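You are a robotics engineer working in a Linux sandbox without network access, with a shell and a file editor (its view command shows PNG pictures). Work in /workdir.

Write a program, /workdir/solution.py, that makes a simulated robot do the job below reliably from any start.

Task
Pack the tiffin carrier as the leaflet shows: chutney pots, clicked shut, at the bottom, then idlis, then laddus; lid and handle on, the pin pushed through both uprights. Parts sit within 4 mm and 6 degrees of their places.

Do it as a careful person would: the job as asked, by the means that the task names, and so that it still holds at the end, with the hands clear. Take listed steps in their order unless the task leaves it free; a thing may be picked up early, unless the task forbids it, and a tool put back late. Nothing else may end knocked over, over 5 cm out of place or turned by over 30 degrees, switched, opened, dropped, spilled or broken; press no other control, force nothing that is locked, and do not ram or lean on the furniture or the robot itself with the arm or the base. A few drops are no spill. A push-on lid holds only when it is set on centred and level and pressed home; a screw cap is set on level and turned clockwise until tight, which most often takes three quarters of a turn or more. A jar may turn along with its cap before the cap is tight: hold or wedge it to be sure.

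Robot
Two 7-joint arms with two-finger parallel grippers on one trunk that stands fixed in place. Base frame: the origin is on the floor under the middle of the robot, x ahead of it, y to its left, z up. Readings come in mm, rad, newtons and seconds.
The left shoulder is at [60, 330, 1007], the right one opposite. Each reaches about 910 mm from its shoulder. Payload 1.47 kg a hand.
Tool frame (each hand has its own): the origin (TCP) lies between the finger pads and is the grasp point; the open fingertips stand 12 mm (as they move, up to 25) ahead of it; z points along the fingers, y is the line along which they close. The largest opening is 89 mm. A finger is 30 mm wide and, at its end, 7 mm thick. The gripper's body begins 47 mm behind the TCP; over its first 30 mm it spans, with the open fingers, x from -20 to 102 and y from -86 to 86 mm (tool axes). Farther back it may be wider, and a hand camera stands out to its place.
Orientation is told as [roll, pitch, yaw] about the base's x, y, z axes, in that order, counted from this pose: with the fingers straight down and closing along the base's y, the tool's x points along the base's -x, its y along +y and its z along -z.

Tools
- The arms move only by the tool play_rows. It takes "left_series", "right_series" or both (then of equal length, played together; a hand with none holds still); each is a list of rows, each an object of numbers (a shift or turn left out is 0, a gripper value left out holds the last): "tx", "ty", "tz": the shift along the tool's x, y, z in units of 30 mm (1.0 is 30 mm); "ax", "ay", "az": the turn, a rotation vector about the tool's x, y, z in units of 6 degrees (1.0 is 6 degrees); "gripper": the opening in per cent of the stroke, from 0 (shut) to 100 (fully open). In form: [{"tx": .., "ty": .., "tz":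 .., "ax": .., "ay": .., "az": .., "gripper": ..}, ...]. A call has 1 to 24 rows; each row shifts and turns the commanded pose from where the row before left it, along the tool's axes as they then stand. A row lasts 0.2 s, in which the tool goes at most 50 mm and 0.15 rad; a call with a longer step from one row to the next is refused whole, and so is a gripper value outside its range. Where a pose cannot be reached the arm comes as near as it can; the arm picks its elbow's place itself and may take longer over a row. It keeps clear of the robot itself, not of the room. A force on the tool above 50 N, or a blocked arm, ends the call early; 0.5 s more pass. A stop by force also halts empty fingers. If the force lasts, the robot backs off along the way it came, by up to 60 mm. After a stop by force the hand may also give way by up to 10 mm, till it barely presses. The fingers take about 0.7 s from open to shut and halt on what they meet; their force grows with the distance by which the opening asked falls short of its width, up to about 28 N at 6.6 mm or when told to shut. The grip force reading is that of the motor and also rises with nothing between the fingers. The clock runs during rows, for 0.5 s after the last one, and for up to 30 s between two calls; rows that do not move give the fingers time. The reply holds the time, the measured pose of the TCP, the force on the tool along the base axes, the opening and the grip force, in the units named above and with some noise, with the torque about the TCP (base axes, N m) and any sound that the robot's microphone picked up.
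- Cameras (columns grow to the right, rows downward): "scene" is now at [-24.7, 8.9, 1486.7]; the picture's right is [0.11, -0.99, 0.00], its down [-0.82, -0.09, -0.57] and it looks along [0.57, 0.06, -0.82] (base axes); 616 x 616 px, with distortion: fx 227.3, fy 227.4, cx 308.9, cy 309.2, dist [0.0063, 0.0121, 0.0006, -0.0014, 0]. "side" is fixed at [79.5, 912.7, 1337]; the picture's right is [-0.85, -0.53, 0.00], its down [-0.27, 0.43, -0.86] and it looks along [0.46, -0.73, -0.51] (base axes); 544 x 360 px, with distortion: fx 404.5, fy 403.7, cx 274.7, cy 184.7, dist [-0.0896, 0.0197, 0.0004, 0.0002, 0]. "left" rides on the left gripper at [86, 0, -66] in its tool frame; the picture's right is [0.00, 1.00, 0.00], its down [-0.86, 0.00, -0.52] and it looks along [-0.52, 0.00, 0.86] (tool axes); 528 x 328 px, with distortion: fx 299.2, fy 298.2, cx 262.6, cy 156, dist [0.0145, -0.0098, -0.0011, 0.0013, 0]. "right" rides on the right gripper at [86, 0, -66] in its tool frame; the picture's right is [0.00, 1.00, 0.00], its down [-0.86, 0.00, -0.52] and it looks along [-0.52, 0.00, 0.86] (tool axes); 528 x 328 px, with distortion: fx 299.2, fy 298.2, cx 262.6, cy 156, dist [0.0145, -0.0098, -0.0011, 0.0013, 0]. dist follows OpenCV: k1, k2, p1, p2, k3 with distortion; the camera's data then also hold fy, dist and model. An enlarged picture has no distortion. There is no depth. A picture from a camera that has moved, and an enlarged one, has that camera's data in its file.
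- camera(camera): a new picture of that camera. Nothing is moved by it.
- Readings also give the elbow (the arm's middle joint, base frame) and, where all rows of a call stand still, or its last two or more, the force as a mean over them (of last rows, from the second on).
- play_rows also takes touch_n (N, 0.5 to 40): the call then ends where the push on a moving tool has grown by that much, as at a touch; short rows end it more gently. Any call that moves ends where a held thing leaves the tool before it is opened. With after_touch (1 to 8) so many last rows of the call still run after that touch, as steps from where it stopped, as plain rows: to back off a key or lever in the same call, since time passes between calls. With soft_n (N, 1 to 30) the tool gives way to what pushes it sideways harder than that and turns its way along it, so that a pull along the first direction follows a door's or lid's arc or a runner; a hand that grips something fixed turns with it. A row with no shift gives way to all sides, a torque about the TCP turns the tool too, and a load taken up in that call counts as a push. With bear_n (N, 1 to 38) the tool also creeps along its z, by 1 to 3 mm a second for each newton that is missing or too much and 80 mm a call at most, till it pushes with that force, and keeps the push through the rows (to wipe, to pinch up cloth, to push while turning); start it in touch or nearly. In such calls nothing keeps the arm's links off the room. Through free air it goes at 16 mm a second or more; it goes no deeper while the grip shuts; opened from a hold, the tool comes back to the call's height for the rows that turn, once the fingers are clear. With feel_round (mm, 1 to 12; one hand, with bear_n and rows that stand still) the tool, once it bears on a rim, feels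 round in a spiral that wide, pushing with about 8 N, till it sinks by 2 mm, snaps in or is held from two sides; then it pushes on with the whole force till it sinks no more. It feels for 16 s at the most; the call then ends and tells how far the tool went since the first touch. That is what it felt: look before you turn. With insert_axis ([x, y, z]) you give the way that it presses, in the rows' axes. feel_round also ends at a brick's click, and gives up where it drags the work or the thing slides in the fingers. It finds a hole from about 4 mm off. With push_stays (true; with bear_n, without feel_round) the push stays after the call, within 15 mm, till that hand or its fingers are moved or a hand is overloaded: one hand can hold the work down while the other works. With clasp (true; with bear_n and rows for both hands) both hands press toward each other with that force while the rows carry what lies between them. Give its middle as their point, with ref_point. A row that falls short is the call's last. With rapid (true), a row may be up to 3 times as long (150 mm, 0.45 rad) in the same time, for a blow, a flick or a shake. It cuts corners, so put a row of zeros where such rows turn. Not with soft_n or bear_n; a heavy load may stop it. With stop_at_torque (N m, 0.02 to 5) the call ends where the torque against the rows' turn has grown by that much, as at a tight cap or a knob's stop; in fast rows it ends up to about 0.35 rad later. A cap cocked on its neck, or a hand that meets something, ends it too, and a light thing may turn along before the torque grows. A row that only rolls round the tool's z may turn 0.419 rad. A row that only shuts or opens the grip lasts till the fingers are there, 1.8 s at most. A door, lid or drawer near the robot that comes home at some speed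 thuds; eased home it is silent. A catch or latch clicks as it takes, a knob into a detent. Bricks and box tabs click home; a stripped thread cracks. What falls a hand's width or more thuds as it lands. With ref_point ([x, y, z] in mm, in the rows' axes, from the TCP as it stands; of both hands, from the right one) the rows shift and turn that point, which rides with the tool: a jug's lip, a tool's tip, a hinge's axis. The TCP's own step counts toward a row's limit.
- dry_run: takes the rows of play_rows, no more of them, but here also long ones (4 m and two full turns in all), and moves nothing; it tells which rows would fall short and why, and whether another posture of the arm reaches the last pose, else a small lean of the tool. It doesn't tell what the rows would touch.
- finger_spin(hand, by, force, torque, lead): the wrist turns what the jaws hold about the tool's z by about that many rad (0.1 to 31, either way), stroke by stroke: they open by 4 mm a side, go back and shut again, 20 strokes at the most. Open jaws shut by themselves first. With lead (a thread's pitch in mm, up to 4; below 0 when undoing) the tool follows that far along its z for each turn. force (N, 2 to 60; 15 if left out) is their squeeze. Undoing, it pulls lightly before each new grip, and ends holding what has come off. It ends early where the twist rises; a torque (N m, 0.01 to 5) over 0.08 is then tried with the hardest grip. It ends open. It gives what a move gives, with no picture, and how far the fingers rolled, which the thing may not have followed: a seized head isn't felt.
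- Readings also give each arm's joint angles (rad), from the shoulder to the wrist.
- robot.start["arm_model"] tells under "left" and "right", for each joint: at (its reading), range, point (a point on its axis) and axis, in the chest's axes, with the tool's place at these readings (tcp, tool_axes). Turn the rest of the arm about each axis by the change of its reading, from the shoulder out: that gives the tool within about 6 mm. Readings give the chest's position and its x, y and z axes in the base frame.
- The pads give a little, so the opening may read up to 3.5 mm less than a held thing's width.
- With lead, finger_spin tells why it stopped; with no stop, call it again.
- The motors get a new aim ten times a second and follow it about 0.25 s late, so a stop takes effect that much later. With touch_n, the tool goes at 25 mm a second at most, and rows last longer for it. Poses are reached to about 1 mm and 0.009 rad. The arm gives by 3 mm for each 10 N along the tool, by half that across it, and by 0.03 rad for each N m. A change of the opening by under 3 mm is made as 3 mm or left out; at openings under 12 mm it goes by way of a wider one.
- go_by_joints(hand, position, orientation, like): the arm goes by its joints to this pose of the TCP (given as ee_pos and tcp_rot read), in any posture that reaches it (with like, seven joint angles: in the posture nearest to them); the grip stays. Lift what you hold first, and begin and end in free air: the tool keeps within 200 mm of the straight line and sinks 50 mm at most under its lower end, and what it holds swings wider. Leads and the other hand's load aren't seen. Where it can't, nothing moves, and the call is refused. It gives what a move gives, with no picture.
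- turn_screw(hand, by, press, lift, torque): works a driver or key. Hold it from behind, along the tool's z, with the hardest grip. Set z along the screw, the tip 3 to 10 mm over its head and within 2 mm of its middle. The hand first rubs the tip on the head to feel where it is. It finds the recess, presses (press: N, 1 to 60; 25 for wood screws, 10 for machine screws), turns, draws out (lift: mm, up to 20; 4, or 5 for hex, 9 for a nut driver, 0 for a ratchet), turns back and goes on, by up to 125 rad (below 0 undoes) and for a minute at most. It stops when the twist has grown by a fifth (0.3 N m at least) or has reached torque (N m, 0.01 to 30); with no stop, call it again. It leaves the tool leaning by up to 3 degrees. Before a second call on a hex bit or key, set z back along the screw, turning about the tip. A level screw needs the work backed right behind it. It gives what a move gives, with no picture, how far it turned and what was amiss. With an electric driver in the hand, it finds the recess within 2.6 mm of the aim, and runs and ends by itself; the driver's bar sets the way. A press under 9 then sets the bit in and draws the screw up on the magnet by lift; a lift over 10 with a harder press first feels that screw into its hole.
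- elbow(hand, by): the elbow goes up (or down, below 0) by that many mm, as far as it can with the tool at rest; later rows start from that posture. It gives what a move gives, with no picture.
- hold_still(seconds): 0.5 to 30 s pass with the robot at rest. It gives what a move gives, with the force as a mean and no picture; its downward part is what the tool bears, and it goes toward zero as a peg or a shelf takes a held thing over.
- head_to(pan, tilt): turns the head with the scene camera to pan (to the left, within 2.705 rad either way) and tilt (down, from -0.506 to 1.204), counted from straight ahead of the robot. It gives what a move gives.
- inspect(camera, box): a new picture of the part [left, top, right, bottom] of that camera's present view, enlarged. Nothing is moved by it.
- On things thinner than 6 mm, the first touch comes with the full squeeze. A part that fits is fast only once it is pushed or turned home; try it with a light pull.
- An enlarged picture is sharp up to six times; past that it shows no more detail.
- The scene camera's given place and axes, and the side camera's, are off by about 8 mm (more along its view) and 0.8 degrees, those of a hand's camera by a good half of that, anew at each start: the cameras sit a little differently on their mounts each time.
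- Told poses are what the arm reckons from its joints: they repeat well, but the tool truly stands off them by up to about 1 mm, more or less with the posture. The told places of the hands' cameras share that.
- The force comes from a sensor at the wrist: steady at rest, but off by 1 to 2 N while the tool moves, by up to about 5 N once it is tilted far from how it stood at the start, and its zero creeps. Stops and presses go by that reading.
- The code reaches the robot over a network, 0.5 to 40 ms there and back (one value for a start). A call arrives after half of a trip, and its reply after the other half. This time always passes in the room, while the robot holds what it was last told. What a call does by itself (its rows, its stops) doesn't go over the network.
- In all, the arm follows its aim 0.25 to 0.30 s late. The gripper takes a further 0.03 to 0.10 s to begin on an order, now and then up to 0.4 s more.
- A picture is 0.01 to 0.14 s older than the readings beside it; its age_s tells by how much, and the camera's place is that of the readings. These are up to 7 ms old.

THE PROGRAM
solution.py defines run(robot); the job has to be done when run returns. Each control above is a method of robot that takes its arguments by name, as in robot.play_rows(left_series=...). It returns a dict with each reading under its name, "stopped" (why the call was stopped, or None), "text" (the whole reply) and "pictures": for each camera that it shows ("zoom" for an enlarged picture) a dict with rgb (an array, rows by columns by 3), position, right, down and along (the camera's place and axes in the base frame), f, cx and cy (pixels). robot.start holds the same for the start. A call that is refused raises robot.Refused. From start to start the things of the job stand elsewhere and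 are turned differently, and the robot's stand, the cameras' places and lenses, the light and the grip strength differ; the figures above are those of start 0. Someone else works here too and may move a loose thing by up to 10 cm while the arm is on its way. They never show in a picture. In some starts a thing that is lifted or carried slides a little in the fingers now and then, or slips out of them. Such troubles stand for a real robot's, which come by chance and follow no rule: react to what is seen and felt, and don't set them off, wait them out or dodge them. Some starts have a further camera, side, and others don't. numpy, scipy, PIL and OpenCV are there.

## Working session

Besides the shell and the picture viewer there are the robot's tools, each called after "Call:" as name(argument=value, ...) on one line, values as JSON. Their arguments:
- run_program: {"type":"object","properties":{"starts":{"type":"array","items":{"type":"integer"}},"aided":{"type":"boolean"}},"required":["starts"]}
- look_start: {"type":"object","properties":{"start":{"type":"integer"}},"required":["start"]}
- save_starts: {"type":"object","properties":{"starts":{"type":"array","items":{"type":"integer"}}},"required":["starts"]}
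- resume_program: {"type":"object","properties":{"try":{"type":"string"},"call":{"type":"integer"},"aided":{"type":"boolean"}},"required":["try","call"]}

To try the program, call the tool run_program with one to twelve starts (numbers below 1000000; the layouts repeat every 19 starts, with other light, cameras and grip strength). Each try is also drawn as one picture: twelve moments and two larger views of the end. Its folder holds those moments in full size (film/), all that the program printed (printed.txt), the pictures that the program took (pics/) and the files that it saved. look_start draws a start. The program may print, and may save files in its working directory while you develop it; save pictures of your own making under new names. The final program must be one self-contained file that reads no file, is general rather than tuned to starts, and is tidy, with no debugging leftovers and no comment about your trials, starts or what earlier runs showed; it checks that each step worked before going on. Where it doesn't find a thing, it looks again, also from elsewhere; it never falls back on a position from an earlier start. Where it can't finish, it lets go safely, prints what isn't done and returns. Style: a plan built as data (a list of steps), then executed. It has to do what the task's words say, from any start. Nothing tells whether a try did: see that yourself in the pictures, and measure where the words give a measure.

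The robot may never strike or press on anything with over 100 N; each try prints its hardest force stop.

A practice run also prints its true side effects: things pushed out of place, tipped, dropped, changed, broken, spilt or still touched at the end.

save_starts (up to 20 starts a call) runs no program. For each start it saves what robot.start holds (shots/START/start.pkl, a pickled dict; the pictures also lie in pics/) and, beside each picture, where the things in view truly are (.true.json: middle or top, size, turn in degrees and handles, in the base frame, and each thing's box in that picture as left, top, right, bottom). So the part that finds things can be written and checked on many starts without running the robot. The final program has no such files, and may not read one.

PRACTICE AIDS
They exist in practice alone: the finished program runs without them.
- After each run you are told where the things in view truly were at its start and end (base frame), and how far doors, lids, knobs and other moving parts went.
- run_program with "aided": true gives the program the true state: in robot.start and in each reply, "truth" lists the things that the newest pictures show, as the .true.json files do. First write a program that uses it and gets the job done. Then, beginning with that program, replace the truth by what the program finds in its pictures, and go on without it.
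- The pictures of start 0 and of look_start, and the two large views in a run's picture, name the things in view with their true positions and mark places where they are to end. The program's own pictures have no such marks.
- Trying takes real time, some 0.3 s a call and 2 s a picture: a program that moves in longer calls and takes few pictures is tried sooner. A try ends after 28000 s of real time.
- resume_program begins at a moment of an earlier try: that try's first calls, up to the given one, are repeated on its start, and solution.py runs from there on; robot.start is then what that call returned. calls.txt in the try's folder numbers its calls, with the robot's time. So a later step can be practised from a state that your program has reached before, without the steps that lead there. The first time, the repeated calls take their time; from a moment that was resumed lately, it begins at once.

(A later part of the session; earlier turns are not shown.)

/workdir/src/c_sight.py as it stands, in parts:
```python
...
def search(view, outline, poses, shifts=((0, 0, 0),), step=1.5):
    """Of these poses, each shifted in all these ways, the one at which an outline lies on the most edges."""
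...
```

```bash
cd /workdir; cat dev/harness.py dev/build.sh dev/kin.py dev/sum.py dev/lg.sh dev/k2.py dev/plan_test.py
```

```text
# ======== development only ========
import re,pickle,time,sys,os,traceback
np.set_printoptions(precision=1,suppress=True,linewidth=200)
LOG=open('log.txt','w'); VIEWS=[]; STATE={}; KIN=[]
def log(*a): print(*a,file=LOG,flush=True)
def dump(name,v):
    pickle.dump(dict(rgb=v.rgb.astype(np.uint8),C=v.camera.p,R=v.camera.R,tC=v.told.p,tR=v.told.R,f=v.f,c=v.centre,tool=(v.tool.p,v.tool.R) if v.tool is not None else None,opening=v.opening,table=v.table,clear=v.clear,fits=getattr(v,'fits',{}),world=getattr(v,'world',None),truth=getattr(v,'truth',None),args=getattr(v,'args',None)),open(name+'.pkl','wb'))
def snap(job): return [(t.kind,t.pose.p.copy(),t.pose.R.copy(),t.packed) for t in job.world.things] if job.world else None
def flush():
    os.makedirs('v',exist_ok=True)
    for v in VIEWS: dump('v/%03d'%v.n,v)
    del VIEWS[:]; pickle.dump(dict(calls=KIN,start={k:v for k,v in STATE['job'].eyes.robot.start.items() if k!='pictures'}),open('kin.pkl','wb'))
class Spy:
    def __init__(s,r): s.r=r; s.start=r.start; s.Refused=r.Refused; s.n=0; s.truth=None; s.t=0
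    def __getattr__(s,name):
        def f(**k):
            s.n+=1; r=getattr(s.r,name)(**k); s.t=r.get('t',s.t)
            if 'truth' in r: s.truth=r['truth']
            t=[l[:75] for l in r['text'].split('\n') if not l.startswith(('left_','right_','chest','head','t:','left joints','right joints','hardest press','stops so far'))]
            t=[re.sub(r'\((left|right) hand\): |the force on the tool changed by as much.*','',l) for l in t]
            h='left' if 'left_series' in k or k.get('hand')=='left' else 'right' if 'right_series' in k or k.get('hand')=='right' else None
            o={a:b for a,b in k.items() if 'series' not in a}
            if h: KIN.append(dict(n=s.n,name=name,h=h,rows=k.get(h+'_series'),q=r[h+'_joint angles'],elbow=r[h+'_elbow'],p=r[h+'_ee_pos'],rot=r[h+'_tcp_rot'],stopped=r['stopped']))
            if h: log(s.n,name[:4],h[0],len(k.get(h+'_series',[])),o or '','t',r['t'],np.array(r[h+'_ee_pos']),np.degrees(r[h+'_tcp_rot'])[::-1],'F',np.array(r[h+'_force']),'w',r[h+'_width'],r[h+'_gripper_force'],'E%d,%d,%d'%tuple(r[h+'_elbow']),t or '')
            elif name=='hold_still': log(s.n,'hold',r['left_force'],r['left_gripper_force'],r['right_force'],r['right_gripper_force'],t or '')
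            elif name!='inspect': log(s.n,name,o)
            return r
        return f
_take=Eyes.take
def take(s,camera,box=None,**k):
    v=_take(s,camera,box,**k); v.n=s.robot.n; v.fits={}; v.truth=s.robot.truth; v.world=snap(STATE['job']); VIEWS.append(v); log(v.n,'PIC',camera); return v
Eyes.take=take
_bh=Eyes.by_hand
def bh(s,arm,*a,**k):
    v=_bh(s,arm,*a,**k); log(v.n,'PIC aim',v.tool.p-arm.aim.p); return v
Eyes.by_hand=bh
_fit=fit
def versus(p,name):
    T=STATE['job'].eyes.robot.truth
    if not T: return ''
    T=T['things'] if isinstance(T,dict) else T; q=p([74.5,0,0]) if name[:3] in('pin','sha') else p.p
    t=min(T,key=lambda t:np.linalg.norm(np.array([*t['centre'][:2],t['foot_top_z'][0]])-q)); e=q-[*t['centre'][:2],t['foot_top_z'][0]]
    return f"ERR {t['name'].split()[-1]} {e} {wrap(p.yaw-t['yaw'],180):.0f} tilt {t['tilt']}" if np.linalg.norm(e)<25 else ''
def fit(views,outline,pose,freedom,reach=2.5,leeway=0.6,pivot=None):
    p,su,sh=_fit(views,outline,pose,freedom,reach,leeway,pivot); name=getattr(outline,'__name__',None) or outline.func.__name__
    if not {'scan','in_fingers'}&{f.name for f in traceback.extract_stack(limit=6)}:
        log('    fit',name[:-8] or name,p.p,'yaw %.1f tilt %.1f'%(p.yaw,p.tilt),'d',p.p-pose.p,'sup %.2f share %.2f'%(su,sh),versus(p,name))
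        for v in views:
            if hasattr(v,'fits'): v.fits[name,sys._getframe(1).f_code.co_name]=p(outline(p.inverse()(v.camera.p))[:,:3])
    return p,su,sh
_if=in_fingers
def in_fingers(view,kind,pose,pivot):
    p,su=_if(view,kind,pose,pivot); view.fits[kind+'_held','']=p(OUTLINES[kind](p.inverse()(view.camera.p))[:,:3])
    view.args=dict(kind=kind,pose=(pose.p,pose.R),pivot=(pivot.p,pivot.R),out=(p.p,p.R))
    log('    held',kind,'moved',pivot.R.T@(p.p-pose.p),'turn',np.degrees(pivot.R.T@Rotation.from_matrix(p.R@pose.R.T).as_rotvec()),'sure %.2f'%su,versus(p,kind),'WAS',versus(pose,kind)[4:]); return p,su
_ck=Job._check
def ck(s,arm,thing,step):
    try: _ck(s,arm,thing,step)
    finally:
        T=s.eyes.robot.truth; w=s.world; seat=Pose([*(w.tier if step.kind in SMALL else w.frame).pose.p[:2],w.z],w.frame.pose.R)*step.spot
        msg=['  CHECK',step.name,'seen',seat.inverse()(thing.pose.p)]
        if T:
            T=T['things'] if isinstance(T,dict) else T; F=[t for t in T if 'frame' in t['name']]; q=thing.pose([74.5,0,0]) if step.kind=='pin' else thing.pose.p
            at=lambda t:np.array([*t['centre'][:2],t['foot_top_z'][0]]); t=min(T,key=lambda t:np.linalg.norm(at(t)-q))
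            if F:
                f=standing(at(F[0]),w.frame.pose.yaw+wrap(F[0]['yaw']-w.frame.pose.yaw,180)); msg+=['TRUE',(f*step.spot).inverse()(at(t)),'yaw %.1f'%wrap(t['yaw']-f.yaw,180),'tilt',t['tilt']]
        log(*msg)
Job._check=ck
_feel=Arm.feel
def feel(s,*a,**k):
    r=_feel(s,*a,**k); log('    short %.1f'%r); return r
Arm.feel=feel
_pm=plan_move
def plan_move(world,arms,thing,place):
    t=time.process_time(); m=_pm(world,arms,thing,place)
    log('  plan',thing.kind,thing.pose.p,m and (m.arm.side,tool_angles(thing.pose*m.grasp),tool_angles(place*m.spin*m.grasp),round(m.cost,1)),round(time.process_time()-t,1),'s'); return m
Plan=plan_move
_co=carry_out
def carry_out(job,step):
    STATE['job']=job; r=job.eyes.robot; log('=====',PLAN.index(step),step.name,'call',r.n,'t',r.t,'cpu',round(time.process_time()))
    if job.world: pickle.dump(dict(things=snap(job),top=job.world.top,mounting={k:(m.p,m.R) for k,m in job.eyes.mounting.items()},tint=job.eyes.tint,head=(job.eyes.head.p,job.eyes.head.R),lenses={k:{a:(np.zeros(np.shape(b),bool) if a=='rgb' else b) for a,b in l.items()} for k,l in job.eyes.lenses.items()},call=r.n,arms=[(a.shoulder,a.sense) for a in job.arms]),open('state%02d.pkl'%PLAN.index(step),'wb'))
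    try: return _co(job,step)
    finally: flush()
_ti=Trouble.__init__
def ti(s,*a): _ti(s,*a); log('!!! TROUBLE',*a)
Trouble.__init__=ti
_run=run
def run(robot):
    robot=Spy(robot)
    if not RESUME:
        if STOP: del PLAN[STOP:]
        return _run(robot)
    job=Job(robot); d=pickle.load(open(RESUME,'rb')); k=int(RESUME[-6:-4])
    job.world=World(d['top']); job.world.things=[Thing(a,Pose(p,R),b) for a,p,R,b in d['things']]
    job.eyes.mounting={c:Pose(*m) for c,m in d['mounting'].items()}; job.eyes.tint=d['tint']; job.eyes.head=Pose(*d['head']); job.eyes.lenses=d['lenses']
    for step in PLAN[k:STOP or None]:
        if not carry_out(job,step): print('failed'); return
#!/bin/bash
# build.sh [clean | STOP [RESUME]]
cd /workdir
python3 - "$@" <<'P'
import sys,glob
s='\n'.join(open(f).read().rstrip('\n')+'\n\n' for f in sorted(glob.glob('src/*.py'))).rstrip('\n')+'\n'
a=sys.argv[1:]
if a[:1]!=['clean']:
    s+=open('dev/harness.py').read()+f"STOP={a[0] if a else 0}; RESUME={(a[1] if len(a)>1 else None)!r}\n"
compile(s,'s','exec'); open('solution.py','w').write(s); print(s.count('\n'),'lines')
P
exec(open('/workdir/src/a_base.py').read())
import pickle
np.set_printoptions(precision=2,suppress=True,linewidth=200)
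class K:
    def __init__(s,start,side):
        m=start['arm_model'][side]; ch=Pose(start['chest position'],np.array(start['chest axes']).T)
        s.at=np.array(m['at']); s.pt=ch(m['point']); s.ax=unit(np.array(m['axis'])@ch.R.T); s.rng=np.array(m['range']); s.tool=ch*Pose(m['tcp'],np.array(m['tool_axes']).T)
    def fk(s,q):
        T=Pose([0,0,0]); P=[];A=[]
        for i in range(7):
            P.append(T(s.pt[i])); A.append(T.R@s.ax[i]); R=Rotation.from_rotvec(s.ax[i]*(q[i]-s.at[i])).as_matrix(); T=T*Pose(s.pt[i]-R@s.pt[i],R)
        tool=T*s.tool; P=np.array(P);A=np.array(A); J=np.vstack([np.cross(A,tool.p-P).T,A.T]); return tool,P,J
import sys,glob,re,os
# sum.py RUNPREFIX : troubles and large errors
for d in sorted(glob.glob(f'/workdir/runs/{sys.argv[1]}*')):
    L=open(d+'/log.txt').read().split('\n'); step=None; out=[]; last=0; worst=[]
    for l in L:
        if l.startswith('====='): step=l.split()[1]; t=l.split(' t ')[-1]
        m=re.match(r'(\d+) ',l); last=m.group(1) if m else last
        if 'TROUBLE' in l: out.append(f'   [{step}@{last}] '+l[12:110])
        m=re.search(r'CHECK (.*) seen \[(.*?)\](?: TRUE \[(.*?)\])?',l)
        if m:
            s=[float(x) for x in m.group(2).split()]; tr=[float(x) for x in m.group(3).split()] if m.group(3) else None
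            if tr and step=='20': tr[0]-=74.5
            f=lambda a:'%.1f'%((a[0]**2+a[1]**2)**.5)
            worst.append(f"{step}:{f(s)}"+(f"/{f(tr)}" if tr and step not in '678' else ''))
    print(os.path.basename(d),'last step',step,t); print('  ',' '.join(worst)); print('\n'.join(out)) if out else 0
#!/bin/bash
# lg.sh RUN_START fromstep [maxlines]
awk -v s="$2" '/^=====/{on=($2==s)} on' /workdir/runs/$1/log.txt | sed -e 's/  */ /g; s/\[ /[/g; s/ \]/]/g; s/'"'touch_n': "'/T/; s/ tilt 0\.0//; s/ tilt 0$//; s/ share/ sh/' | grep -v ' PIC ' | cut -c1-${4:-170} | head -${3:-60}
exec(open('/workdir/dev/kin.py').read())
import sys
d=pickle.load(open(f'/workdir/runs/{sys.argv[1]}/kin.pkl','rb')); side=sys.argv[2]; k=K(d['start'],side); o=[c for c in d['calls'] if c['h']==side and int(sys.argv[3])<=c['n']<=int(sys.argv[4])]
for a,b in zip(o[:1]+o,o):
    a['q'],b['q']=np.array(a['q']),np.array(b['q']); t,P,J=k.fk(b['q']); _,_,Jm=k.fk((a['q']+b['q'])/2); n=np.linalg.svd(Jm/np.array([500,500,500,1,1,1])[:,None])[2][-1]; n*=np.sign(n[0]); dq=b['q']-a['q']
    S=P[1]; out=unit((P[4]-S)*[1,1,0]); acr=np.cross(UP,out)
    print(b['n'],b['name'][:4],np.degrees(b['q']).round(0).astype(int),t.p.round().astype(int),tool_angles(t).round().astype(int),'E',np.round(b['elbow']).astype(int),'W',P[4].round().astype(int),'acr %.0f'%(acr@(b['elbow']-S)),'null %.1f'%np.degrees(n@dq),(b['stopped'] or '')[:20])
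exec(open('/workdir/dev/off.py').read())
import re
W=pickle.load(open('/workdir/dev/worlds.pkl','rb')); W={k%19:v for k,v in W.items()}
for f in sorted(glob.glob('/workdir/runs/*/state01.pkl')): W.setdefault(int(re.search(r'start(\d+)',f)[1])%19,pickle.load(open(f,'rb')))
class R: start=pickle.load(open('/workdir/shots/0/start.pkl','rb'))
want=[int(a) for a in sys.argv[1:] if a.isdigit()]
for n in sorted(W):
    if want and n not in want: continue
    d=W[n]; job=Job(R()); w=job.world=World(d['top']); w.things=[Thing(a,Pose(p,Rm),b) for a,p,Rm,b in d['things']]
    out=[]; t0=time.time(); slow=0
    def pick(move): job.load=Load(move.arm,move.thing,move.grasp.inverse()); out.append('FETCH'+move.arm.side[0])
    def setdown(goal): job.load.thing.pose=goal; job.load=None
    job._pick=pick; job._set_down=setdown
    for step in PLAN[1:-1]:
        t1=time.time()
        try:
            if step.action is Job.stand_carrier:
                goal=carrier_spot(w,job.arms); dist=apart(goal.p,w.frame.pose.p); turn=wrap(goal.yaw-w.frame.pose.yaw,180)
                if dist>1 or abs(turn)>8:
                    plan=plan_carry(w,job.arms,goal)
                    if plan is None: out.append(f'NOCARRY({dist:.0f},{turn:.0f})')
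                    else: w.move_carrier(w.frame,plan[2][-1]); out.append(f'[{plan[0].side[0]} {dist:.0f}mm {turn:.0f} -> {goal.p[0]:.0f},{goal.p[1]:.0f}]')
                job._face_frame()
            else:
                m=job._choose(step); m.thing.pose=w.seat(step.kind,step.spot)*m.spin; m.thing.packed=True
                out.append(f'{step.kind[:3]}:{m.arm.side[0]}{m.grasp.tilt:.0f}/{m.cost:.0f}')
                if step.kind=='pin':
                    drawn=Pose([-(PIN_TIP-step.spot.p[0]+UPRIGHT+12),0,0]); tool=w.seat('pin',step.spot)*drawn*m.grasp
                    hand=np.vstack([tool(block(*c,8.)) for c in hand_boxes(16)]); wa=job.arms[m.arm is job.arms[0]]
                    L=lookouts(w,wa,w.frame.pose([30,0,HOLE_HEIGHT]),[hand,*w.clouds(but=m.thing).values()]); out.append(f'slack{m.arm.slack(tool):.0f} '+str([tool_angles(l)[:2].round().tolist() for l in L]))
        except Trouble as e: out.append('!!'+str(e))
        slow=max(slow,time.time()-t1)
    print(n,f'{time.time()-t0:.0f}s/{slow:.0f}',' '.join(out),flush=True)
```

```bash
cd /workdir; ls runs | tail -12; python3 dev/sum.py 035
```

```text
033_start30
034_start19
035_start38
035_start39
035_start40
035_start41
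035_start42
035_start43
035_start44
035_start45
036_start40
037_start40
035_start38 last step 21 971.8 cpu 100
   2:2.4/1.0 3:0.5/1.6 4:0.2/1.9 5:0.6/1.4 6:1.2 7:1.4 8:0.9 10:1.2/0.0 11:0.8/1.2 12:1.0/3.1 13:1.7/1.7 14:0.5/1.0 15:0.6/1.0 16:1.7/2.7 17:1.2/1.4 18:0.4/0.0 19:1.1/1.0 20:1.5/0.8
   [6@149] the cap does not go down into its place
   [12@304] the fingers did not find the idli
   [12@349] the idli does not go down into its place
   [12@375] the fingers did not find the idli
   [12@397] the fingers did not find the idli
035_start39 last step 20 709.3 cpu 66
   2:1.2/0.0 3:0.4/1.1 4:0.5/0.6 5:0.3/0.4 6:0.9 7:1.7 8:0.4 10:2.1/1.4 11:1.4/1.2 12:1.0/1.4 13:0.9/1.7 14:1.6/0.0 15:0.9/0.4 16:1.7/1.6 17:1.4/0.4 18:0.5/0.0 19:0.8/1.0 20:3.6/1.0
   [20@421] the left hand was stopped on its way: the arm fell short
   [20@442] the left hand was stopped on its way: the arm fell short
   [20@464] the left hand was stopped on its way: the arm fell short
   [20@501] the pin sits 3.6 mm from its place
   [20@522] the right hand was stopped on its way: stopped in row 19 (right hand): the arm was blocked (forear
035_start40 last step 19 740.5 cpu 74
   2:2.0/1.0 3:0.5/1.4 4:1.7/2.5 5:1.6/1.3 6:1.1 7:2.5 8:1.2 10:2.5/2.2 11:2.3/2.0 12:0.8/2.7 13:0.7/0.5 14:2.1/1.0 15:0.1/0.2 16:0.8/1.9 17:1.5/1.5 18:0.1/1.4
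   [8@179] the fingers did not close on the cap
   [10@217] the tin is not in the fingers as it should be
   [19@435] the right hand was stopped on its way: stopped in row 14 (right hand): the arm was blocked (forear
   [19@444] the right hand was stopped on its way: stopped in row 13 (right hand): the arm was blocked (forear
   [19@452] the right hand was stopped on its way: stopped in row 14 (right hand): the arm was blocked (forear
   [19@461] the right hand was stopped on its way: stopped in row 12 (right hand): the arm was blocked (forear
   [19@469] the right hand was stopped on its way: stopped in row 11 (right hand): the arm was blocked (forear
   [19@470] the right hand was stopped on its way: stopped in row 2 (right hand): the arm was blocked; the com
035_start41 last step 18 687.3 cpu 62
   2:1.1/1.4 3:1.2/3.1 4:0.1/2.4 5:0.8/1.8 6:1.3 7:0.5 8:2.7 10:1.3/1.4 11:0.5/2.3 12:0.6/1.4 13:1.0/2.3 14:0.9/1.0 15:0.5/0.4 16:1.4/1.1 17:0.4/0.7 18:0.5/0.0
   [8@233] the cap does not go down into its place
   [18@453] the lid is not seen in its place
   [18@479] no lid was found
   [18@504] no lid was found
   [18@524] the right hand was stopped on its way: stopped in row 12 (right hand): the arm was blocked; the co
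   [18@525] the right hand was stopped on its way: stopped in row 3 (right hand): the arm was blocked (upper a
   [18@526] the right hand was stopped on its way: stopped in row 4 (right hand): the arm was blocked (upper a
035_start42 last step 20 744.4 cpu 66
   2:1.1/1.0 3:0.4/1.1 4:1.2/1.1 5:1.0/1.9 6:1.1 7:2.3 8:1.0 10:1.6/1.0 11:1.4/1.5 12:1.6/1.9 13:0.4/2.6 14:1.1/1.4 15:0.3/1.4 16:1.3/0.5 17:1.6/1.2 18:0.6/1.0 19:0.2/0.0 20:3.3/7.7
   [12@285] the idli is not where it was
   [20@488] the pin sits 3.3 mm from its place
   [20@512] no pin was found
   [20@529] the pin is not where it was
   [20@553] no pin was found
   [20@575] no pin was found
035_start43 last step 7 263.6 cpu 30
   2:2.3/2.2 3:0.8/2.4 4:1.3/0.6 5:0.3/2.5 6:1.4
   [7@193] the cap does not click shut
   [7@269] the cap does not go down into its place
   [7@310] the cap does not go down into its place
   [7@351] the cap does not go down into its place
   [7@392] the cap does not go down into its place
035_start44 last step 21 891.8 cpu 86
   2:3.1/2.2 2:2.1/2.0 3:1.1/2.0 4:0.4/2.1 5:1.1/2.1 6:1.8 7:0.5 8:0.7 10:1.6/1.0 11:0.7/1.7 12:0.5/1.1 13:1.5/1.7 14:0.5/1.4 15:0.6/2.2 16:0.3/1.6 17:1.5/1.5 18:0.5/1.0 19:0.1/1.4 20:2.1/1.4
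   [2@83] the tin sits 3.1 mm from its place
   [6@162] the cap slipped from the fingers
   [19@454] the right hand was stopped on its way: stopped in row 5 (right hand): the held thing left the tool
   [20@486] the left hand was stopped on its way: the arm fell short
035_start45 last step 2 84.5 cpu 17
   2:3.3/1.4
   [2@59] the carrier is not where it was
   [2@84] the tin sits 3.3 mm from its place
   [2@98] the tin is not in the fingers as it should be
   [2@112] the tin is not where it was
   [2@126] the tin is not in the fingers as it should be
```

```bash
cd /workdir; dev/lg.sh 035_start43 5 40 150; dev/lg.sh 035_start43 6 40 150; dev/lg.sh 035_start43 7 90 150
```

```text
===== 5 pack pot 3 call 100 t 176.7 cpu 25
 plan pot [477.9 218.9 740.2] ('left', array([165., -12., 0.]), array([-119.9, -12. , 0.]), np.float64(7.2)) 1.9 s
101 play l 21 t 183.7 [482.5 217.3 831.] [165.2 -12. -0.2] F [0.3 0.3 0.7] w 59.9 0.1 
 fit pot [478.7 217.6 740.2] yaw 0.0 d [-0.3 -0.2 0.] sup 0.65 sh 1.00 ERR pot [0.7 -1.4 0.2] 83
103 play l 10 {T4.0} t 187.1 [484.1 215.6 776.4] [165.2 -11.9 -0.2] F [0.2 0.3 0.8] w 59.9 0.0 
 short -0.3
104 play l 2 t 188.6 [484.1 215.6 776.5] [165.2 -11.9 -0.3] F [0.3 0.2 0.8] w 44.3 27.7 
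105 play l 5 t 190.2 [483.9 215.9 831.6] [165.2 -11.9 -0.2] F [0.1 0.2 0.1] w 44.3 27.8 
106 play l 19 t 194.6 [578.5 -18.3 970.1] [-119.9 -12.3 -0.2] F [0.6 0.6 0.3] w 44.3 27.7 
 held pot moved [1. 0.1 0.] turn [-0. -0. 0.] sure 0.58 ERR pot [0.3 -0.5 0.8] 83 tilt 0 WAS pot [0.7 0.5 0.8] 83
 fit rim [589.3 1.1 744.2] yaw 89.8 d [0.1 -0.4 0.] sup 0.60 sh 0.54 ERR tin [-0.7 -0.9 0.2] 1
 fit upright [589. 2.7 740.2] yaw -89.8 d [0.2 0.1 0.] sup 0.54 sh 0.23 ERR frame [-0. -1.3 0.2] 0
109 play l 6 t 196.7 [577.6 -18. 839.5] [-119.5 -12. -0.2] F [0.4 0.5 0.8] w 44.3 28.3 
 held pot moved [0. 0. 0.] turn [-0. 0. 0.] sure 0.58 ERR pot [0.3 -0. 0.2] 83 tilt 0 WAS pot [0.3 -0. 0.2] 83
 fit rim [589. 0.9 744.2] yaw 89.8 d [0.1 0.3 0.] sup 0.83 sh 0.54 ERR tin [-1. -1.1 0.2] 1
 fit upright [588.4 2.5 740.2] yaw -92.8 d [0. 0. 0.] sup 0.27 sh 0.00 ERR frame [-0.6 -1.5 0.2] -3
112 play l 1 t 197.8 [579. -16.6 835.1] [-119.5 -12. -0.2] F [0.4 0.4 0.5] w 44.3 27.8 
113 play l 17 {T4.0} t 201.8 [577.9 -18.7 784.9] [-119.5 -12. -0.2] F [0.4 0.4 1.1] w 44.3 27.6 ['stopped in row 16 ']
 short 0.4
114 play l 2 t 203.0 [577.9 -18.7 784.9] [-119.5 -12. -0.2] F [0.4 0.4 1.] w 48.1 0.1 
115 play l 5 t 204.6 [577.2 -18.4 839.9] [-119.5 -12. -0.2] F [0.5 0.6 0.6] w 48.1 0.0 
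 fit rim [588.9 1. 744.2] yaw 89.8 d [-0.1 -0.4 0.] sup 0.74 sh 0.70 ERR tin [-1.1 -1. 0.2] 1
 fit upright [588.4 2.6 740.2] yaw -90.0 d [-0. 0. 0.] sup 0.54 sh 0.01 ERR frame [-0.6 -1.4 0.2] 0
 fit pot [574. -24.9 748.2] yaw 75.4 d [0. -0.2 0.] sup 0.65 sh 0.91 ERR pot [-1. -0.9 0.2] 83
 CHECK pack pot 3 seen [0.3 0. 0.] TRUE [1.6 1.9 0.] yaw 82.0
===== 6 click on cap 1 call 117 t 204.6 cpu 27
 plan cap [389.1 115.1 740.2] ('left', array([-75., 0., 0.]), array([-179.9, 0. , 0.]), np.float64(6.2)) 1.9 s
118 play l 21 t 211.5 [390. 112.8 820.] [-75.1 0.3 0.1] F [0.3 0.3 0.8] w 63.2 0.0 
 fit cap [388.3 114.5 740.2] yaw 0.0 d [0.3 -0. 0.] sup 0.94 sh 1.00 
120 play l 10 {T4.0} t 214.9 [389.8 112. 764.5] [-75.1 0.3 0.1] F [0.3 0.1 0.8] w 63.2 0.0 
 short 0.6
121 play l 2 t 216.7 [389.8 112. 764.5] [-75.1 0.3 0.1] F [0.3 0.2 0.6] w 50.0 27.8 
122 play l 5 t 218.2 [389.5 111.8 819.1] [-75.2 0.3 0.1] F [0.2 -0.1 0.7] w 50.0 27.9 
123 play l 22 t 223.2 [616.6 0.8 958.3] [-179.8 0.1 0.2] F [-0.2 0.4 0.8] w 50.0 28.3 
 held cap moved [-0.1 -0. 0.] turn [-0. 0. 0.] sure 0.82 WAS 
 fit rim [589.4 1.4 744.2] yaw 89.8 d [-0. -0.1 0.] sup 0.91 sh 0.74 ERR tin [-0.6 -0.6 0.2] 1
 fit upright [588.7 2.8 740.2] yaw -90.3 d [-0.1 -0.2 0.] sup 0.62 sh 0.87 ERR frame [-0.3 -1.2 0.2] -0
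126 play l 5 t 225.1 [617.5 0.7 852.7] [179.3 0.3 0.] F [0. 0.1 0.9] w 50.0 28.3 
 held cap moved [-0. -0. 0.] turn [0. -0. 0.] sure 0.79 WAS 
 fit rim [590.1 1.5 744.2] yaw 89.4 d [-0.3 0.1 0.] sup 0.92 sh 0.74 ERR tin [0.1 -0.5 0.2] 0
 fit upright [589.5 2.9 740.2] yaw -90.4 d [0.1 -0. 0.] sup 0.62 sh 0.15 ERR frame [0.5 -1.1 0.2] -0
 fit pot [621.2 1.1 748.2] yaw 149.7 d [-0.2 0.1 0.] sup 0.72 sh 0.41 ERR pot [1.2 -0.9 0.2] 34
130 play l 1 t 226.4 [615. 1.2 847.2] [179.3 0.3 -0.1] F [0.3 0.1 0.4] w 50.0 27.7 
131 play l 14 {T4.0} t 230.0 [617.8 0.9 798.4] [179.3 0.3 0.] F [0. 0.1 1.6] w 50.0 28.3 ['stopped in row 13 ']
 short 0.9
132 play l 4 t 231.4 [617.1 0.9 797.9] [179.3 0.7 0.2] F [0.8 0.2 7.] w 50.0 28.2 
133 play l 4 t 232.8 [616.9 1.1 797.7] [179.2 1. 0.4] F [0.3 -0.4 12.2] w 50.0 27.8 
134 play l 4 t 234.1 [616.7 1.2 797.7] [179.3 1.2 0.4] F [0.6 -0.1 14.3] w 50.0 28.3 
135 play l 4 t 235.5 [616.8 1.1 797.6] [179.3 1.3 0.4] F [-0.4 0.5 16.9] w 50.0 27.6 
136 play l 4 t 236.8 [616.7 1.1 797.4] [179.3 1.6 0.6] F [0.2 -0.1 18.9] w 50.0 28.1 
137 play l 4 t 238.2 [616.4 1.2 796.9] [179.3 1.7 0.6] F [0.9 -0.1 19.2] w 50.0 27.6 
138 play l 4 t 239.6 [615.8 1.4 794.8] [179.2 1.7 0.7] F [1.7 -1.2 19.2] w 50.0 28.0 
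139 play l 4 t 240.9 [615.3 1.1 791.9] [179.3 1.6 0.6] F [1.5 -0.4 18.6] w 49.7 27.7 
140 play l 7 t 242.9 [617.4 0.7 792.8] [179.7 0.3 0.1] F [-1.4 0.2 1.9] w 49.7 26.9 
141 play l 2 t 244.1 [617.5 0.7 792.9] [179.7 0.3 0.1] F [0.2 0. 1.] w 53.7 0.0 
142 play l 5 t 245.7 [617.2 0.6 847.3] [179.7 0.3 0.1] F [0. 0.1 0.8] w 53.7 0.0 
143 play l 1 t 246.9 [620.3 0.9 861.5] [179.7 0.3 0.1] F [0.2 -0.2 0.8] w 0.0 22.2 
144 play l 14 {T4.0} t 250.8 [621.2 1.1 807.4] [179.7 0.3 0.1] F [0.3 0. 1.6] w 0.0 21.9 ['stopped in row 13 ']
 short 0.9
145 play l 4 t 252.1 [620.9 1.1 807.1] [179.7 0.6 0.3] F [0.9 0.1 6.9] w 0.0 22.7 
146 play l 4 t 253.5 [620.5 1.1 806.8] [179.7 0.9 0.6] F [0.7 -0.6 12.] w 0.0 22.1 
147 play l 4 t 254.8 [620.2 1.2 806.6] [179.7 1. 0.6] F [1.1 -0.2 14.3] w 0.0 21.9 
148 play l 4 t 256.2 [620.1 1.2 806.5] [179.7 1.1 0.6] F [0.6 0.3 15.7] w 0.0 22.2 
149 play l 4 t 257.6 [620.3 1.6 806.3] [179.7 1.2 0.7] F [-0.2 0.1 18.] w 0.0 21.7 
150 play l 4 t 258.9 [620.1 1.6 805.5] [179.7 1.2 0.8] F [0.4 0. 19.8] w 0.0 21.5 ['heard: snap']
===== 7 click on cap 2 call 155 t 263.6 cpu 30
 plan cap [359.4 23. 740.2] ('right', array([-135., -12., 0.]), array([119.7, -12. , 0.]), np.float64(7.9)) 1.8 s
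156 play l 20 t 270.3 [380.6 340. 1200.7] [-120.2 0.2 -0.1] F [0.3 0.3 0.5] w 59.9 0.1 
157 play r 23 t 275.5 [363.7 29.3 821.3] [-135. -12.2 0.] F [0.3 0.1 -0.2] w 64.0 0.2 
 fit cap [358.8 23.4 740.2] yaw 0.0 d [-0.1 -0.2 0.] sup 0.97 sh 1.00 
159 play r 10 {T4.0} t 278.9 [363.2 28.6 766.8] [-135. -12.1 0.] F [-0.1 0. -0.1] w 64.0 0.0 
 short 0.4
160 play r 2 t 280.6 [363.2 28.5 766.8] [-135. -12.1 0.] F [0.2 -0.2 -0.1] w 48.3 27.5 
161 play r 5 t 282.2 [362.8 28.7 821.7] [-135. -12.1 0.] F [0.5 0. -0.5] w 48.3 27.6 
162 play r 23 t 287.4 [579.3 22.2 959.6] [119.6 -12. -0.2] F [0.5 -0.3 -0.3] w 48.1 25.6 
 held cap moved [4. -0.1 -5.1] turn [0. -2.2 0.] sure 0.79 WAS 
 fit rim [590.2 2. 744.2] yaw 89.4 d [-0.9 1.2 0.] sup 0.72 sh 0.57 ERR tin [-0.8 -0. 0.2] -1
 fit upright [589.1 4.3 740.2] yaw -90.3 d [-0.5 0.9 0.] sup 0.88 sh 0.27 ERR frame [-0.9 1.3 0.2] -0
165 play r 5 t 289.3 [579.5 20.5 860.6] [119.9 -10.3 0.] F [0.3 0.2 0.] w 48.1 26.0 
 held cap moved [-0.1 0.1 0.] turn [-0. 0. -0.] sure 0.74 WAS 
 fit rim [590.6 1.8 744.2] yaw 89.4 d [-0.1 -0.2 0.] sup 0.65 sh 0.63 ERR tin [-0.4 -0.2 0.2] -1
 fit upright [589.6 4. 740.2] yaw -90.5 d [0.1 -0.1 0.] sup 0.59 sh 0.08 ERR frame [-0.4 1. 0.2] -0
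 fit pot [575.2 28.7 748.2] yaw -30.4 d [-0.2 0. 0.] sup 0.75 sh 0.87 ERR pot [0.2 -0.3 0.2] -80
169 play r 1 t 290.5 [582.1 17.9 855.] [119.8 -9.8 0.2] F [0. 0. -0.1] w 48.1 25.9 
170 play r 14 {T4.0} t 294.1 [580.7 20.8 807.8] [119.5 -10.2 0.1] F [-0.1 0.2 -0.2] w 48.1 26.2 ['stopped in row 12 ']
 short 2.5
171 play r 4 t 295.4 [580. 19.8 807.4] [119.5 -10. -0.4] F [0.9 0.1 5.4] w 48.1 26.3 
172 play r 4 t 296.8 [579.5 19. 806.] [119.5 -10.1 -0.9] F [2.2 1.4 7.8] w 48.1 26.1 
173 play r 4 t 298.4 [582.2 18.3 809.3] [119.7 -9.7 -0.8] F [2.6 -0.6 18.9] w 21.3 24.1 
174 play r 4 t 299.7 [583. 18.3 809.4] [119.6 -9.8 -0.5] F [2.3 0.4 20.9] w 17.6 27.0 
175 play r 7 t 301.9 [581.3 20.2 811.3] [119.4 -9.9 -0.2] F [0.1 0.1 1.1] w 0.0 0.2 ['stopped in row 7 the held thing left the tool; the commanded ']
176 play r 2 t 303.0 [581.4 20.2 811.6] [119.4 -9.9 -0.2] F [0.5 -0.1 1.] w 4.1 0.1 
177 play r 5 t 304.6 [581.5 19.5 865.7] [119.4 -9.8 -0.2] F [0.3 -0.1 -0.1] w 4.1 0.1 
178 play r 11 t 307.4 [574. 33.7 862.1] [119.3 -9.9 -0.1] F [0.3 0.2 -0.4] w 0.0 22.9 
179 play r 14 {T4.0} t 310.7 [574.7 33.9 813.3] [119.3 -9.8 -0.2] F [0. -0.1 0.8] w 0.0 22.6 ['stopped in row 10 ']
 short 5.4
180 play r 4 t 312.0 [574. 33.2 813.] [119.4 -9.8 -0.7] F [1.4 0.5 5.6] w 0.0 23.0 
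181 play r 4 t 313.4 [573.6 32.9 812.8] [119.5 -9.8 -1.1] F [1.8 1.2 10.1] w 0.0 22.1 
182 play r 4 t 314.8 [574.1 33.1 812.6] [119.5 -9.8 -1.1] F [-0.5 -0.1 13.6] w 0.0 21.9 
183 play r 4 t 316.1 [573.8 32.8 812.5] [119.6 -9.8 -1.4] F [1.1 1. 15.4] w 0.0 21.8 
184 play r 4 t 317.5 [573.8 32.9 812.1] [119.5 -9.7 -1.4] F [-0.1 -0.3 18.] w 0.0 21.6 
185 play r 4 t 318.9 [573.8 32.9 812.] [119.6 -9.8 -1.6] F [0.4 0.3 20.6] w 0.0 22.0 
186 play r 4 t 320.2 [574.9 33.5 811.2] [119.7 -9.9 -2.] F [2.9 2.5 20.6] w 0.0 22.2 
187 play r 4 t 321.6 [575.4 33.8 810.6] [119.6 -9.9 -1.9] F [1.6 0.8 22.6] w 0.0 21.5 
188 play r 4 t 322.9 [575.6 33.8 810.5] [119.7 -10. -1.9] F [0.4 0.6 25.] w 0.0 22.0 
189 play r 4 t 324.3 [575.8 34. 810.4] [119.7 -10. -2.1] F [0.3 0.7 27.1] w 0.0 22.4 
190 play r 4 t 325.7 [576. 34.2 810.1] [119.7 -10. -2.2] F [0.5 0.1 29.3] w 0.0 22.4 
191 play r 7 t 327.6 [574.5 33.6 811.3] [119.4 -9.9 -0.2] F [0.3 0.3 1.] w 0.0 23.1 
192 play r 5 t 329.2 [574.6 33.6 865.8] [119.4 -9.8 -0.2] F [0.1 0.1 -0.1] w 0.0 22.4 
193 play r 1 t 330.4 [574.5 33. 865.5] [119.3 -9.8 -0.1] F [0. -1.5 -0.9] w 59.9 0.0 
!!! TROUBLE the cap does not click shut
194 play r 6 t 332.1 [574.5 33.4 920.9] [119.4 -9.8 -0.2] F [0. 0.1 0.] w 59.9 0.0 
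195 play r 19 t 336.5 [381.1 -340.5 1200.9] [120. -0.2 0.] F [0.3 0.4 -0.1] w 59.9 0.0 
196 elbo r 0 {'hand': 'right', 'by': 100.0} t 337.6 [381.4 -340. 1200.6] [120. -0.2 0.1] F [0.1 0.4 0.] w 59.9 0.1 ['right hand out of reach, approach
 fit rim [588.2 6.4 744.2] yaw 89.4 d [0. -0.2 0.] sup 0.96 sh 0.33 ERR tin [-0.8 0.4 0.2] 0
 fit upright [587.7 7.4 740.2] yaw -93.2 d [0.6 -1.2 0.] sup 0.64 sh 0.33 ERR frame [-2.3 -0.6 0.2] -2
 plan cap [373.9 190.3 740.2] ('left', array([150., -12., 0.]), array([116.8, -12. , 0.]), np.float64(8.1)) 1.6 s
200 play l 21 t 350.8 [380.2 186.8 821.5] [149.9 -11.9 0.] F [-0.3 0.4 0.9] w 63.2 0.1 
 fit cap [372.7 190.6 740.2] yaw 0.0 d [-0.1 0.3 0.] sup 1.00 sh 1.00 
202 play l 10 {T4.0} t 354.2 [379. 187.1 766.3] [149.9 -11.9 0.] F [-0.4 0.3 0.6] w 63.2 0.0 
 short -0.1
203 play l 2 t 355.4 [379. 187.1 766.5] [149.9 -11.9 0.] F [-0.3 0.3 0.6] w 49.7 27.5 
204 play l 5 t 357.0 [379.2 187.4 821.3] [149.9 -11.9 0.] F [-0.3 0.6 0.7] w 49.7 27.5 
205 play l 15 t 360.6 [578.6 27.9 960.4] [116.8 -11.9 0.] F [-0.6 0. 1.1] w 49.7 28.1 
 held cap moved [-0.2 -0. 0.] turn [0. 0. 0.] sure 0.86 WAS 
 fit rim [588.7 6.4 744.2] yaw 86.5 d [0.1 0.1 0.] sup 0.88 sh 0.55 ERR tin [-0.3 0.4 0.2] -3
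 fit upright [588.5 7.5 740.2] yaw -92.4 d [0.3 -0.1 0.] sup 0.95 sh 0.24 ERR frame [-1.5 -0.5 0.2] -1
208 play l 5 t 362.4 [577.9 27.4 854.7] [116.9 -11.9 0.1] F [-0.3 0.1 0.6] w 49.7 27.7 
 held cap moved [-0.1 -0. 0.] turn [0. 0. 0.] sure 0.80 WAS 
 fit rim [588.6 6.3 744.2] yaw 86.5 d [-0.1 -0.1 0.] sup 0.80 sh 0.58 ERR tin [-0.4 0.3 0.2] -3
 fit upright [588.3 8.2 740.2] yaw -91.7 d [0.2 0.7 0.] sup 0.81 sh 0.01 ERR frame [-1.7 0.2 0.2] -1
 fit pot [570.8 29.2 748.2] yaw -33.3 d [-0.3 -0.3 0.] sup 0.15 sh 0.89 ERR pot [6.8 1.2 0.2] 90
212 play l 1 t 363.7 [579.2 24.4 849.7] [116.9 -11.9 0.] F [-0.1 0.2 0.8] w 49.7 27.6 
213 play l 14 {T4.0} t 366.2 [578. 26.6 812.7] [116.4 -11.9 0.1] F [0. -0.1 0.4] w 49.7 28.0 ['stopped in row 7 ']
 short 13.2
214 play l 6 t 367.9 [577.2 27.8 959.6] [116.9 -12.1 -0.2] F [-0.4 0.3 0.2] w 49.7 27.9 
 held cap moved [-0.9 -0.1 0.] turn [-0. 0. 0.] sure 0.55 WAS 
 fit rim [588.6 7.3 744.2] yaw 86.5 d [0. -0.1 0.] sup 0.87 sh 0.55 ERR tin [-0.4 -0.7 0.2] -3
 fit upright [588.4 8.2 740.2] yaw -92.1 d [0.2 -0.2 0.] sup 0.94 sh 0.21 ERR frame [-1.6 0.2 0.2] -1
217 play l 5 t 369.9 [577.2 29.8 854.4] [116.9 -11.9 -0.1] F [-0.4 -0.1 0.4] w 49.7 27.2 
 held cap moved [5.4 0.1 -4.5] turn [0. -3.3 -0.] sure 0.58 WAS 
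 fit rim [589.3 6.6 744.2] yaw 86.5 d [0.2 -0.2 0.] sup 0.58 sh 0.57 ERR tin [0.3 -1.4 0.2] -3
 fit upright [589. 7.6 740.2] yaw -91.3 d [0.1 -0.1 0.] sup 0.86 sh 0.01 ERR frame [-1. -0.4 0.2] -0
 fit pot [571.3 31.1 748.2] yaw -33.3 d [-0.1 -0.2 0.] sup 0.17 sh 0.91 ERR pot [5.3 5.1 0.2] 89
221 play l 1 t 371.3 [581.5 22.5 854.5] [116.8 -8.5 0.1] F [-0.3 0.3 0.6] w 49.7 27.2 
222 play l 14 {T4.0} t 374.3 [580.8 25.5 809.8] [116.8 -8.4 0.2] F [-0.8 0.5 1.3] w 49.7 27.9 ['stopped in row 10 ']
 short 5.2
223 play l 1 t 375.1 [579.5 25.7 815.2] [116.8 -8.4 0.2] F [-0.4 0.2 0.4] w 49.7 28.1 
224 play l 1 t 375.8 [579.2 23. 815.3] [116.3 -8.7 -0.4] F [-0.4 0.5 0.5] w 49.7 27.9 
225 play l 8 {T4.0} t 377.3 [580.1 23.4 810.1] [116.4 -8.7 -0.4] F [-0.4 0.5 1.3] w 49.7 27.5 ['stopped in row 4 ']
 short 5.5
226 play l 1 t 378.1 [579.6 23.9 815.8] [116.3 -8.7 -0.4] F [-0.3 0.3 0.2] w 49.7 27.6 
227 play l 1 t 378.8 [579.1 27.1 815.5] [116.7 -8.4 0.3] F [-0.4 0.4 0.4] w 49.7 27.2 
228 play l 8 {T4.0} t 380.0 [579.2 26.9 809.8] [116.8 -8.4 0.3] F [-0.1 0.2 1.4] w 49.7 27.0 ['stopped in row 3 ']
 short 5.2
```

```bash
cd /workdir; for d in runs/034* runs/035*; do echo $d; awk '/^=====/{s=$2} /held/{print s, $0}' $d/log.txt | sed -e 's/  */ /g; s/\[ /[/g; s/ \]/]/g' | python3 -c "
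import sys,re
import numpy as np
for l in sys.stdin:
    m=re.search(r'moved \[(.*?)\] turn \[(.*?)\]',l)
    if not m: print('   ',l[:150].strip()); continue
    a=np.array(m[1].split(),float); b=np.array(m[2].split(),float)
    if np.linalg.norm(a)>2.5 or np.linalg.norm(b)>3: print('   ',l[:170].strip())
"; done
```

```text
runs/034_start19
    13 8 play r 4 t 491.7 [776.4 -233.6 772.6] [-37.6 -11.7 0.] F [0.1 -0.1 -0.2] w 44.9 1.1 ['stopped in row 4 the held thing left the tool; the commande
    14 held tin moved [8. -0.3 -0.8] turn [0.8 -6.7 -1.1] sure 0.69 ERR tin [-2. 4.3 7.7] 1 tilt 6 WAS tin [-0.4 -3.5 8.6] 2 tilt 6
runs/035_start38
    2 held tin moved [-1. -0.5 -3.] turn [-0.4 -0.2 -0.9] sure 0.51 ERR tin [1.5 2.9 -1.8] 2 tilt 0 WAS tin [0.7 3.7 1.2] 3 tilt 0
    12 293 play r 4 t 483.0 [755.3 -161.7 774.1] [177.9 11.9 -0.3] F [0. -0.1 0.6] w 44.5 0.1 ['stopped in row 4 the held thing left the tool; the command
    12 301 play r 4 t 492.3 [755.2 -161.7 773.6] [177.9 11.9 -0.3] F [-0.2 0. 0.4] w 51.9 0.1 ['stopped in row 4 the held thing left the tool; the command
    12 held idli moved [4.9 0. -9.1] turn [0. -0. 0.] sure 0.74 ERR idli [3. -4.7 -6.2] -0 tilt 0 WAS idli [0.9 -0.4 2.9] -0 tilt 0
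    12 held idli moved [0.6 -0.4 -2.7] turn [0. 0. 0.] sure 0.81 ERR idli [1.8 -4.1 -3.6] 1 tilt 12 WAS idli [1.8 -3.4 -0.9] 1 tilt 12
    12 373 play r 4 t 605.9 [762.3 -162.1 773.8] [177.7 15.7 -0.2] F [0.4 -0.2 0.1] w 42.9 1.3 ['stopped in row 4 the held thing left the tool; the comman
    13 439 play r 4 t 718.1 [776.9 -232.7 773.5] [-38.3 -11.9 -0.1] F [0.6 0.8 0.4] w 44.5 0.1 ['stopped in row 4 the held thing left the tool; the comman
runs/035_start39
    12 236 play r 4 t 404.7 [764.1 -45.9 772.8] [-153.5 16. -0.2] F [0. -0.5 0.1] w 44.8 1.8 ['stopped in row 4 the held thing left the tool; the commande
runs/035_start40
    2 held tin moved [3.1 -0.1 -0.6] turn [-0.6 -2.2 -0.3] sure 0.57 ERR tin [-1.2 1.7 0.4] -0 tilt 0 WAS tin [-0.5 -1.3 1.] 0 tilt 0
    10 held tin moved [0.2 -0.3 -4.] turn [-0. 0.6 0.6] sure 0.53 ERR tin [0.6 -0.4 -3.7] 0 tilt 0 WAS tin [0.9 -0.3 0.3] -0 tilt 0
    13 296 play r 4 t 509.1 [715.4 -159.1 772.3] [163.3 3.8 0.1] F [0.2 0.3 0.6] w 44.4 1.3 ['stopped in row 4 the held thing left the tool; the commanded
    13 316 play l 4 t 553.6 [511.7 -91.9 770.] [41.8 12.1 0.] F [0.3 -0.2 -0.4] w 45.8 0.1 ['stopped in row 4 the held thing left the tool; the commanded
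    14 held tin moved [-0.3 0.3 -3.1] turn [-0. 0.1 -0.] sure 0.63 ERR tin [0.8 0.4 -1.8] 2 tilt 1 WAS tin [1.2 0.5 1.4] 2 tilt 1
runs/035_start41
    5 held pot moved [2.5 0.2 0.] turn [-0. 0. 0.] sure 0.71 ERR pot [-0.6 -1.9 -0.2] 40 tilt 0 WAS pot [0.5 0.4 -0.2] 40 tilt 0
    8 held cap moved [-1.4 -0.3 0.5] turn [0. 3.9 0.] sure 0.86 WAS
    11 291 play r 4 t 478.0 [617.4 -33.2 771.7] [-158.5 4.1 -0.1] F [-0.5 0.6 0.2] w 44.7 1.4 ['stopped in row 4 the held thing left the tool; the command
    12 312 play r 4 t 507.7 [619.8 -107. 772.4] [165.5 12. 0.] F [-0.4 0.4 0.] w 44.7 0.1 ['stopped in row 4 the held thing left the tool; the commanded '
    13 338 play r 4 t 545.7 [636.9 -184.2 773.4] [-158.4 -12.1 -0.1] F [-0.5 1.3 0.6] w 44.7 1.6 ['stopped in row 4 the held thing left the tool; the comm
runs/035_start42
    12 297 play r 4 t 493.6 [711.8 -143.8 774.3] [159.7 11.7 0.1] F [-0.2 -0.6 -0.6] w 44.6 0.6 ['stopped in row 4 the held thing left the tool; the comma
    12 301 play r 4 t 498.2 [711.8 -143.7 774.5] [159.7 11.7 0.1] F [0.1 -1.2 -0.5] w 44.6 2.0 ['stopped in row 4 the held thing left the tool; the comman
    13 326 play r 4 t 535.0 [711.2 -269.8 774.3] [-56.3 -12.3 0.1] F [0.1 -0.4 -0.1] w 46.8 0.0 ['stopped in row 4 the held thing left the tool; the comma
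    15 371 play r 4 t 610.0 [641.7 -124.5 778.2] [-164.2 0.1 -0.2] F [-0.5 0. 0.3] w 35.3 0.8 ['stopped in row 4 the held thing left the tool; the command
    16 396 play r 4 t 643.0 [642.2 -195. 778.6] [159.6 -8.2 0.] F [-0.3 0.2 0.1] w 35.6 2.2 ['stopped in row 4 the held thing left the tool; the commanded
    17 417 play r 4 t 672.3 [640.2 -268.1 778.6] [-164.3 -8.1 -0.1] F [0. -0.3 0.2] w 36.0 1.6 ['stopped in row 4 the held thing left the tool; the comman
runs/035_start43
    7 held cap moved [4. -0.1 -5.1] turn [0. -2.2 0.] sure 0.79 WAS
    7 175 play r 7 t 301.9 [581.3 20.2 811.3] [119.4 -9.9 -0.2] F [0.1 0.1 1.1] w 0.0 0.2 ['stopped in row 7 the held thing left the tool; the commanded '
    7 held cap moved [5.4 0.1 -4.5] turn [0. -3.3 -0.] sure 0.58 WAS
runs/035_start44
    2 held tin moved [3.5 0.2 -1.9] turn [0.2 -2. 1.3] sure 0.66 ERR tin [-2.1 2.3 0.4] -1 tilt 1 WAS tin [-1.1 -1. 2.3] -2 tilt 1
    2 held tin moved [-2.5 -0. 1.9] turn [0.4 5.1 0.4] sure 0.63 ERR tin [-1.9 -0.7 8.1] -1 tilt 8 WAS tin [-2.4 1.7 6.2] -2 tilt 8
    2 held tin moved [1.2 -0.4 2.2] turn [0.1 0.2 -0.2] sure 0.68 ERR tin [-1.3 0.2 -1.1] 3 tilt 0 WAS tin [-1.4 -1.1 -3.3] 3 tilt 0
    5 held pot moved [3.4 -0. 0.] turn [0. -0. 0.] sure 0.65 ERR pot [0.2 -0.5 -0.1] 2 tilt 0 WAS pot [2.1 2.2 -0.1] 2 tilt 0
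    6 162 play r 5 t 275.3 [376.8 56.8 818.5] [-0.1 0. 0.3] F [-0.2 -0.4 -0.3] w 9.9 3.6 ['stopped in row 5 the held thing left the tool; the commanded ']
    12 306 play r 4 t 521.7 [577.8 -169.5 773.8] [-165.2 -12.1 -0.3] F [-0.3 -0.2 -0.6] w 44.9 2.2 ['stopped in row 4 the held thing left the tool; the co
    13 328 play r 4 t 554.3 [574. -246. 773.9] [-164.9 -11.9 0.] F [-0.5 0.4 -0.2] w 44.9 0.6 ['stopped in row 4 the held thing left the tool; the command
    13 held idli moved [-0.6 0.1 -3.5] turn [-0. -0. 0.] sure 0.90 ERR idli [0.5 -0. 1.1] 0 tilt 0 WAS idli [0.1 -0.4 4.6] 0 tilt 0
    19 454 play r 5 t 760.0 [693.8 -310.6 854.9] [90.2 0. 0.] F [0.1 0. -0.1] w 0.0 19.9 ['stopped in row 5 the held thing left the tool; the commanded ']
    19 !!! TROUBLE the right hand was stopped on its way: stopped in row 5 (right hand): the held thing left the tool; the commanded pose is now the measu
runs/035_start45
    2 held tin moved [3.3 0.6 -3.1] turn [0.4 -0.6 -0.2] sure 0.74 ERR tin [-2.1 0.8 -2.8] 0 tilt 0 WAS tin [-0.5 -2.2 0.2] 0 tilt 0
```

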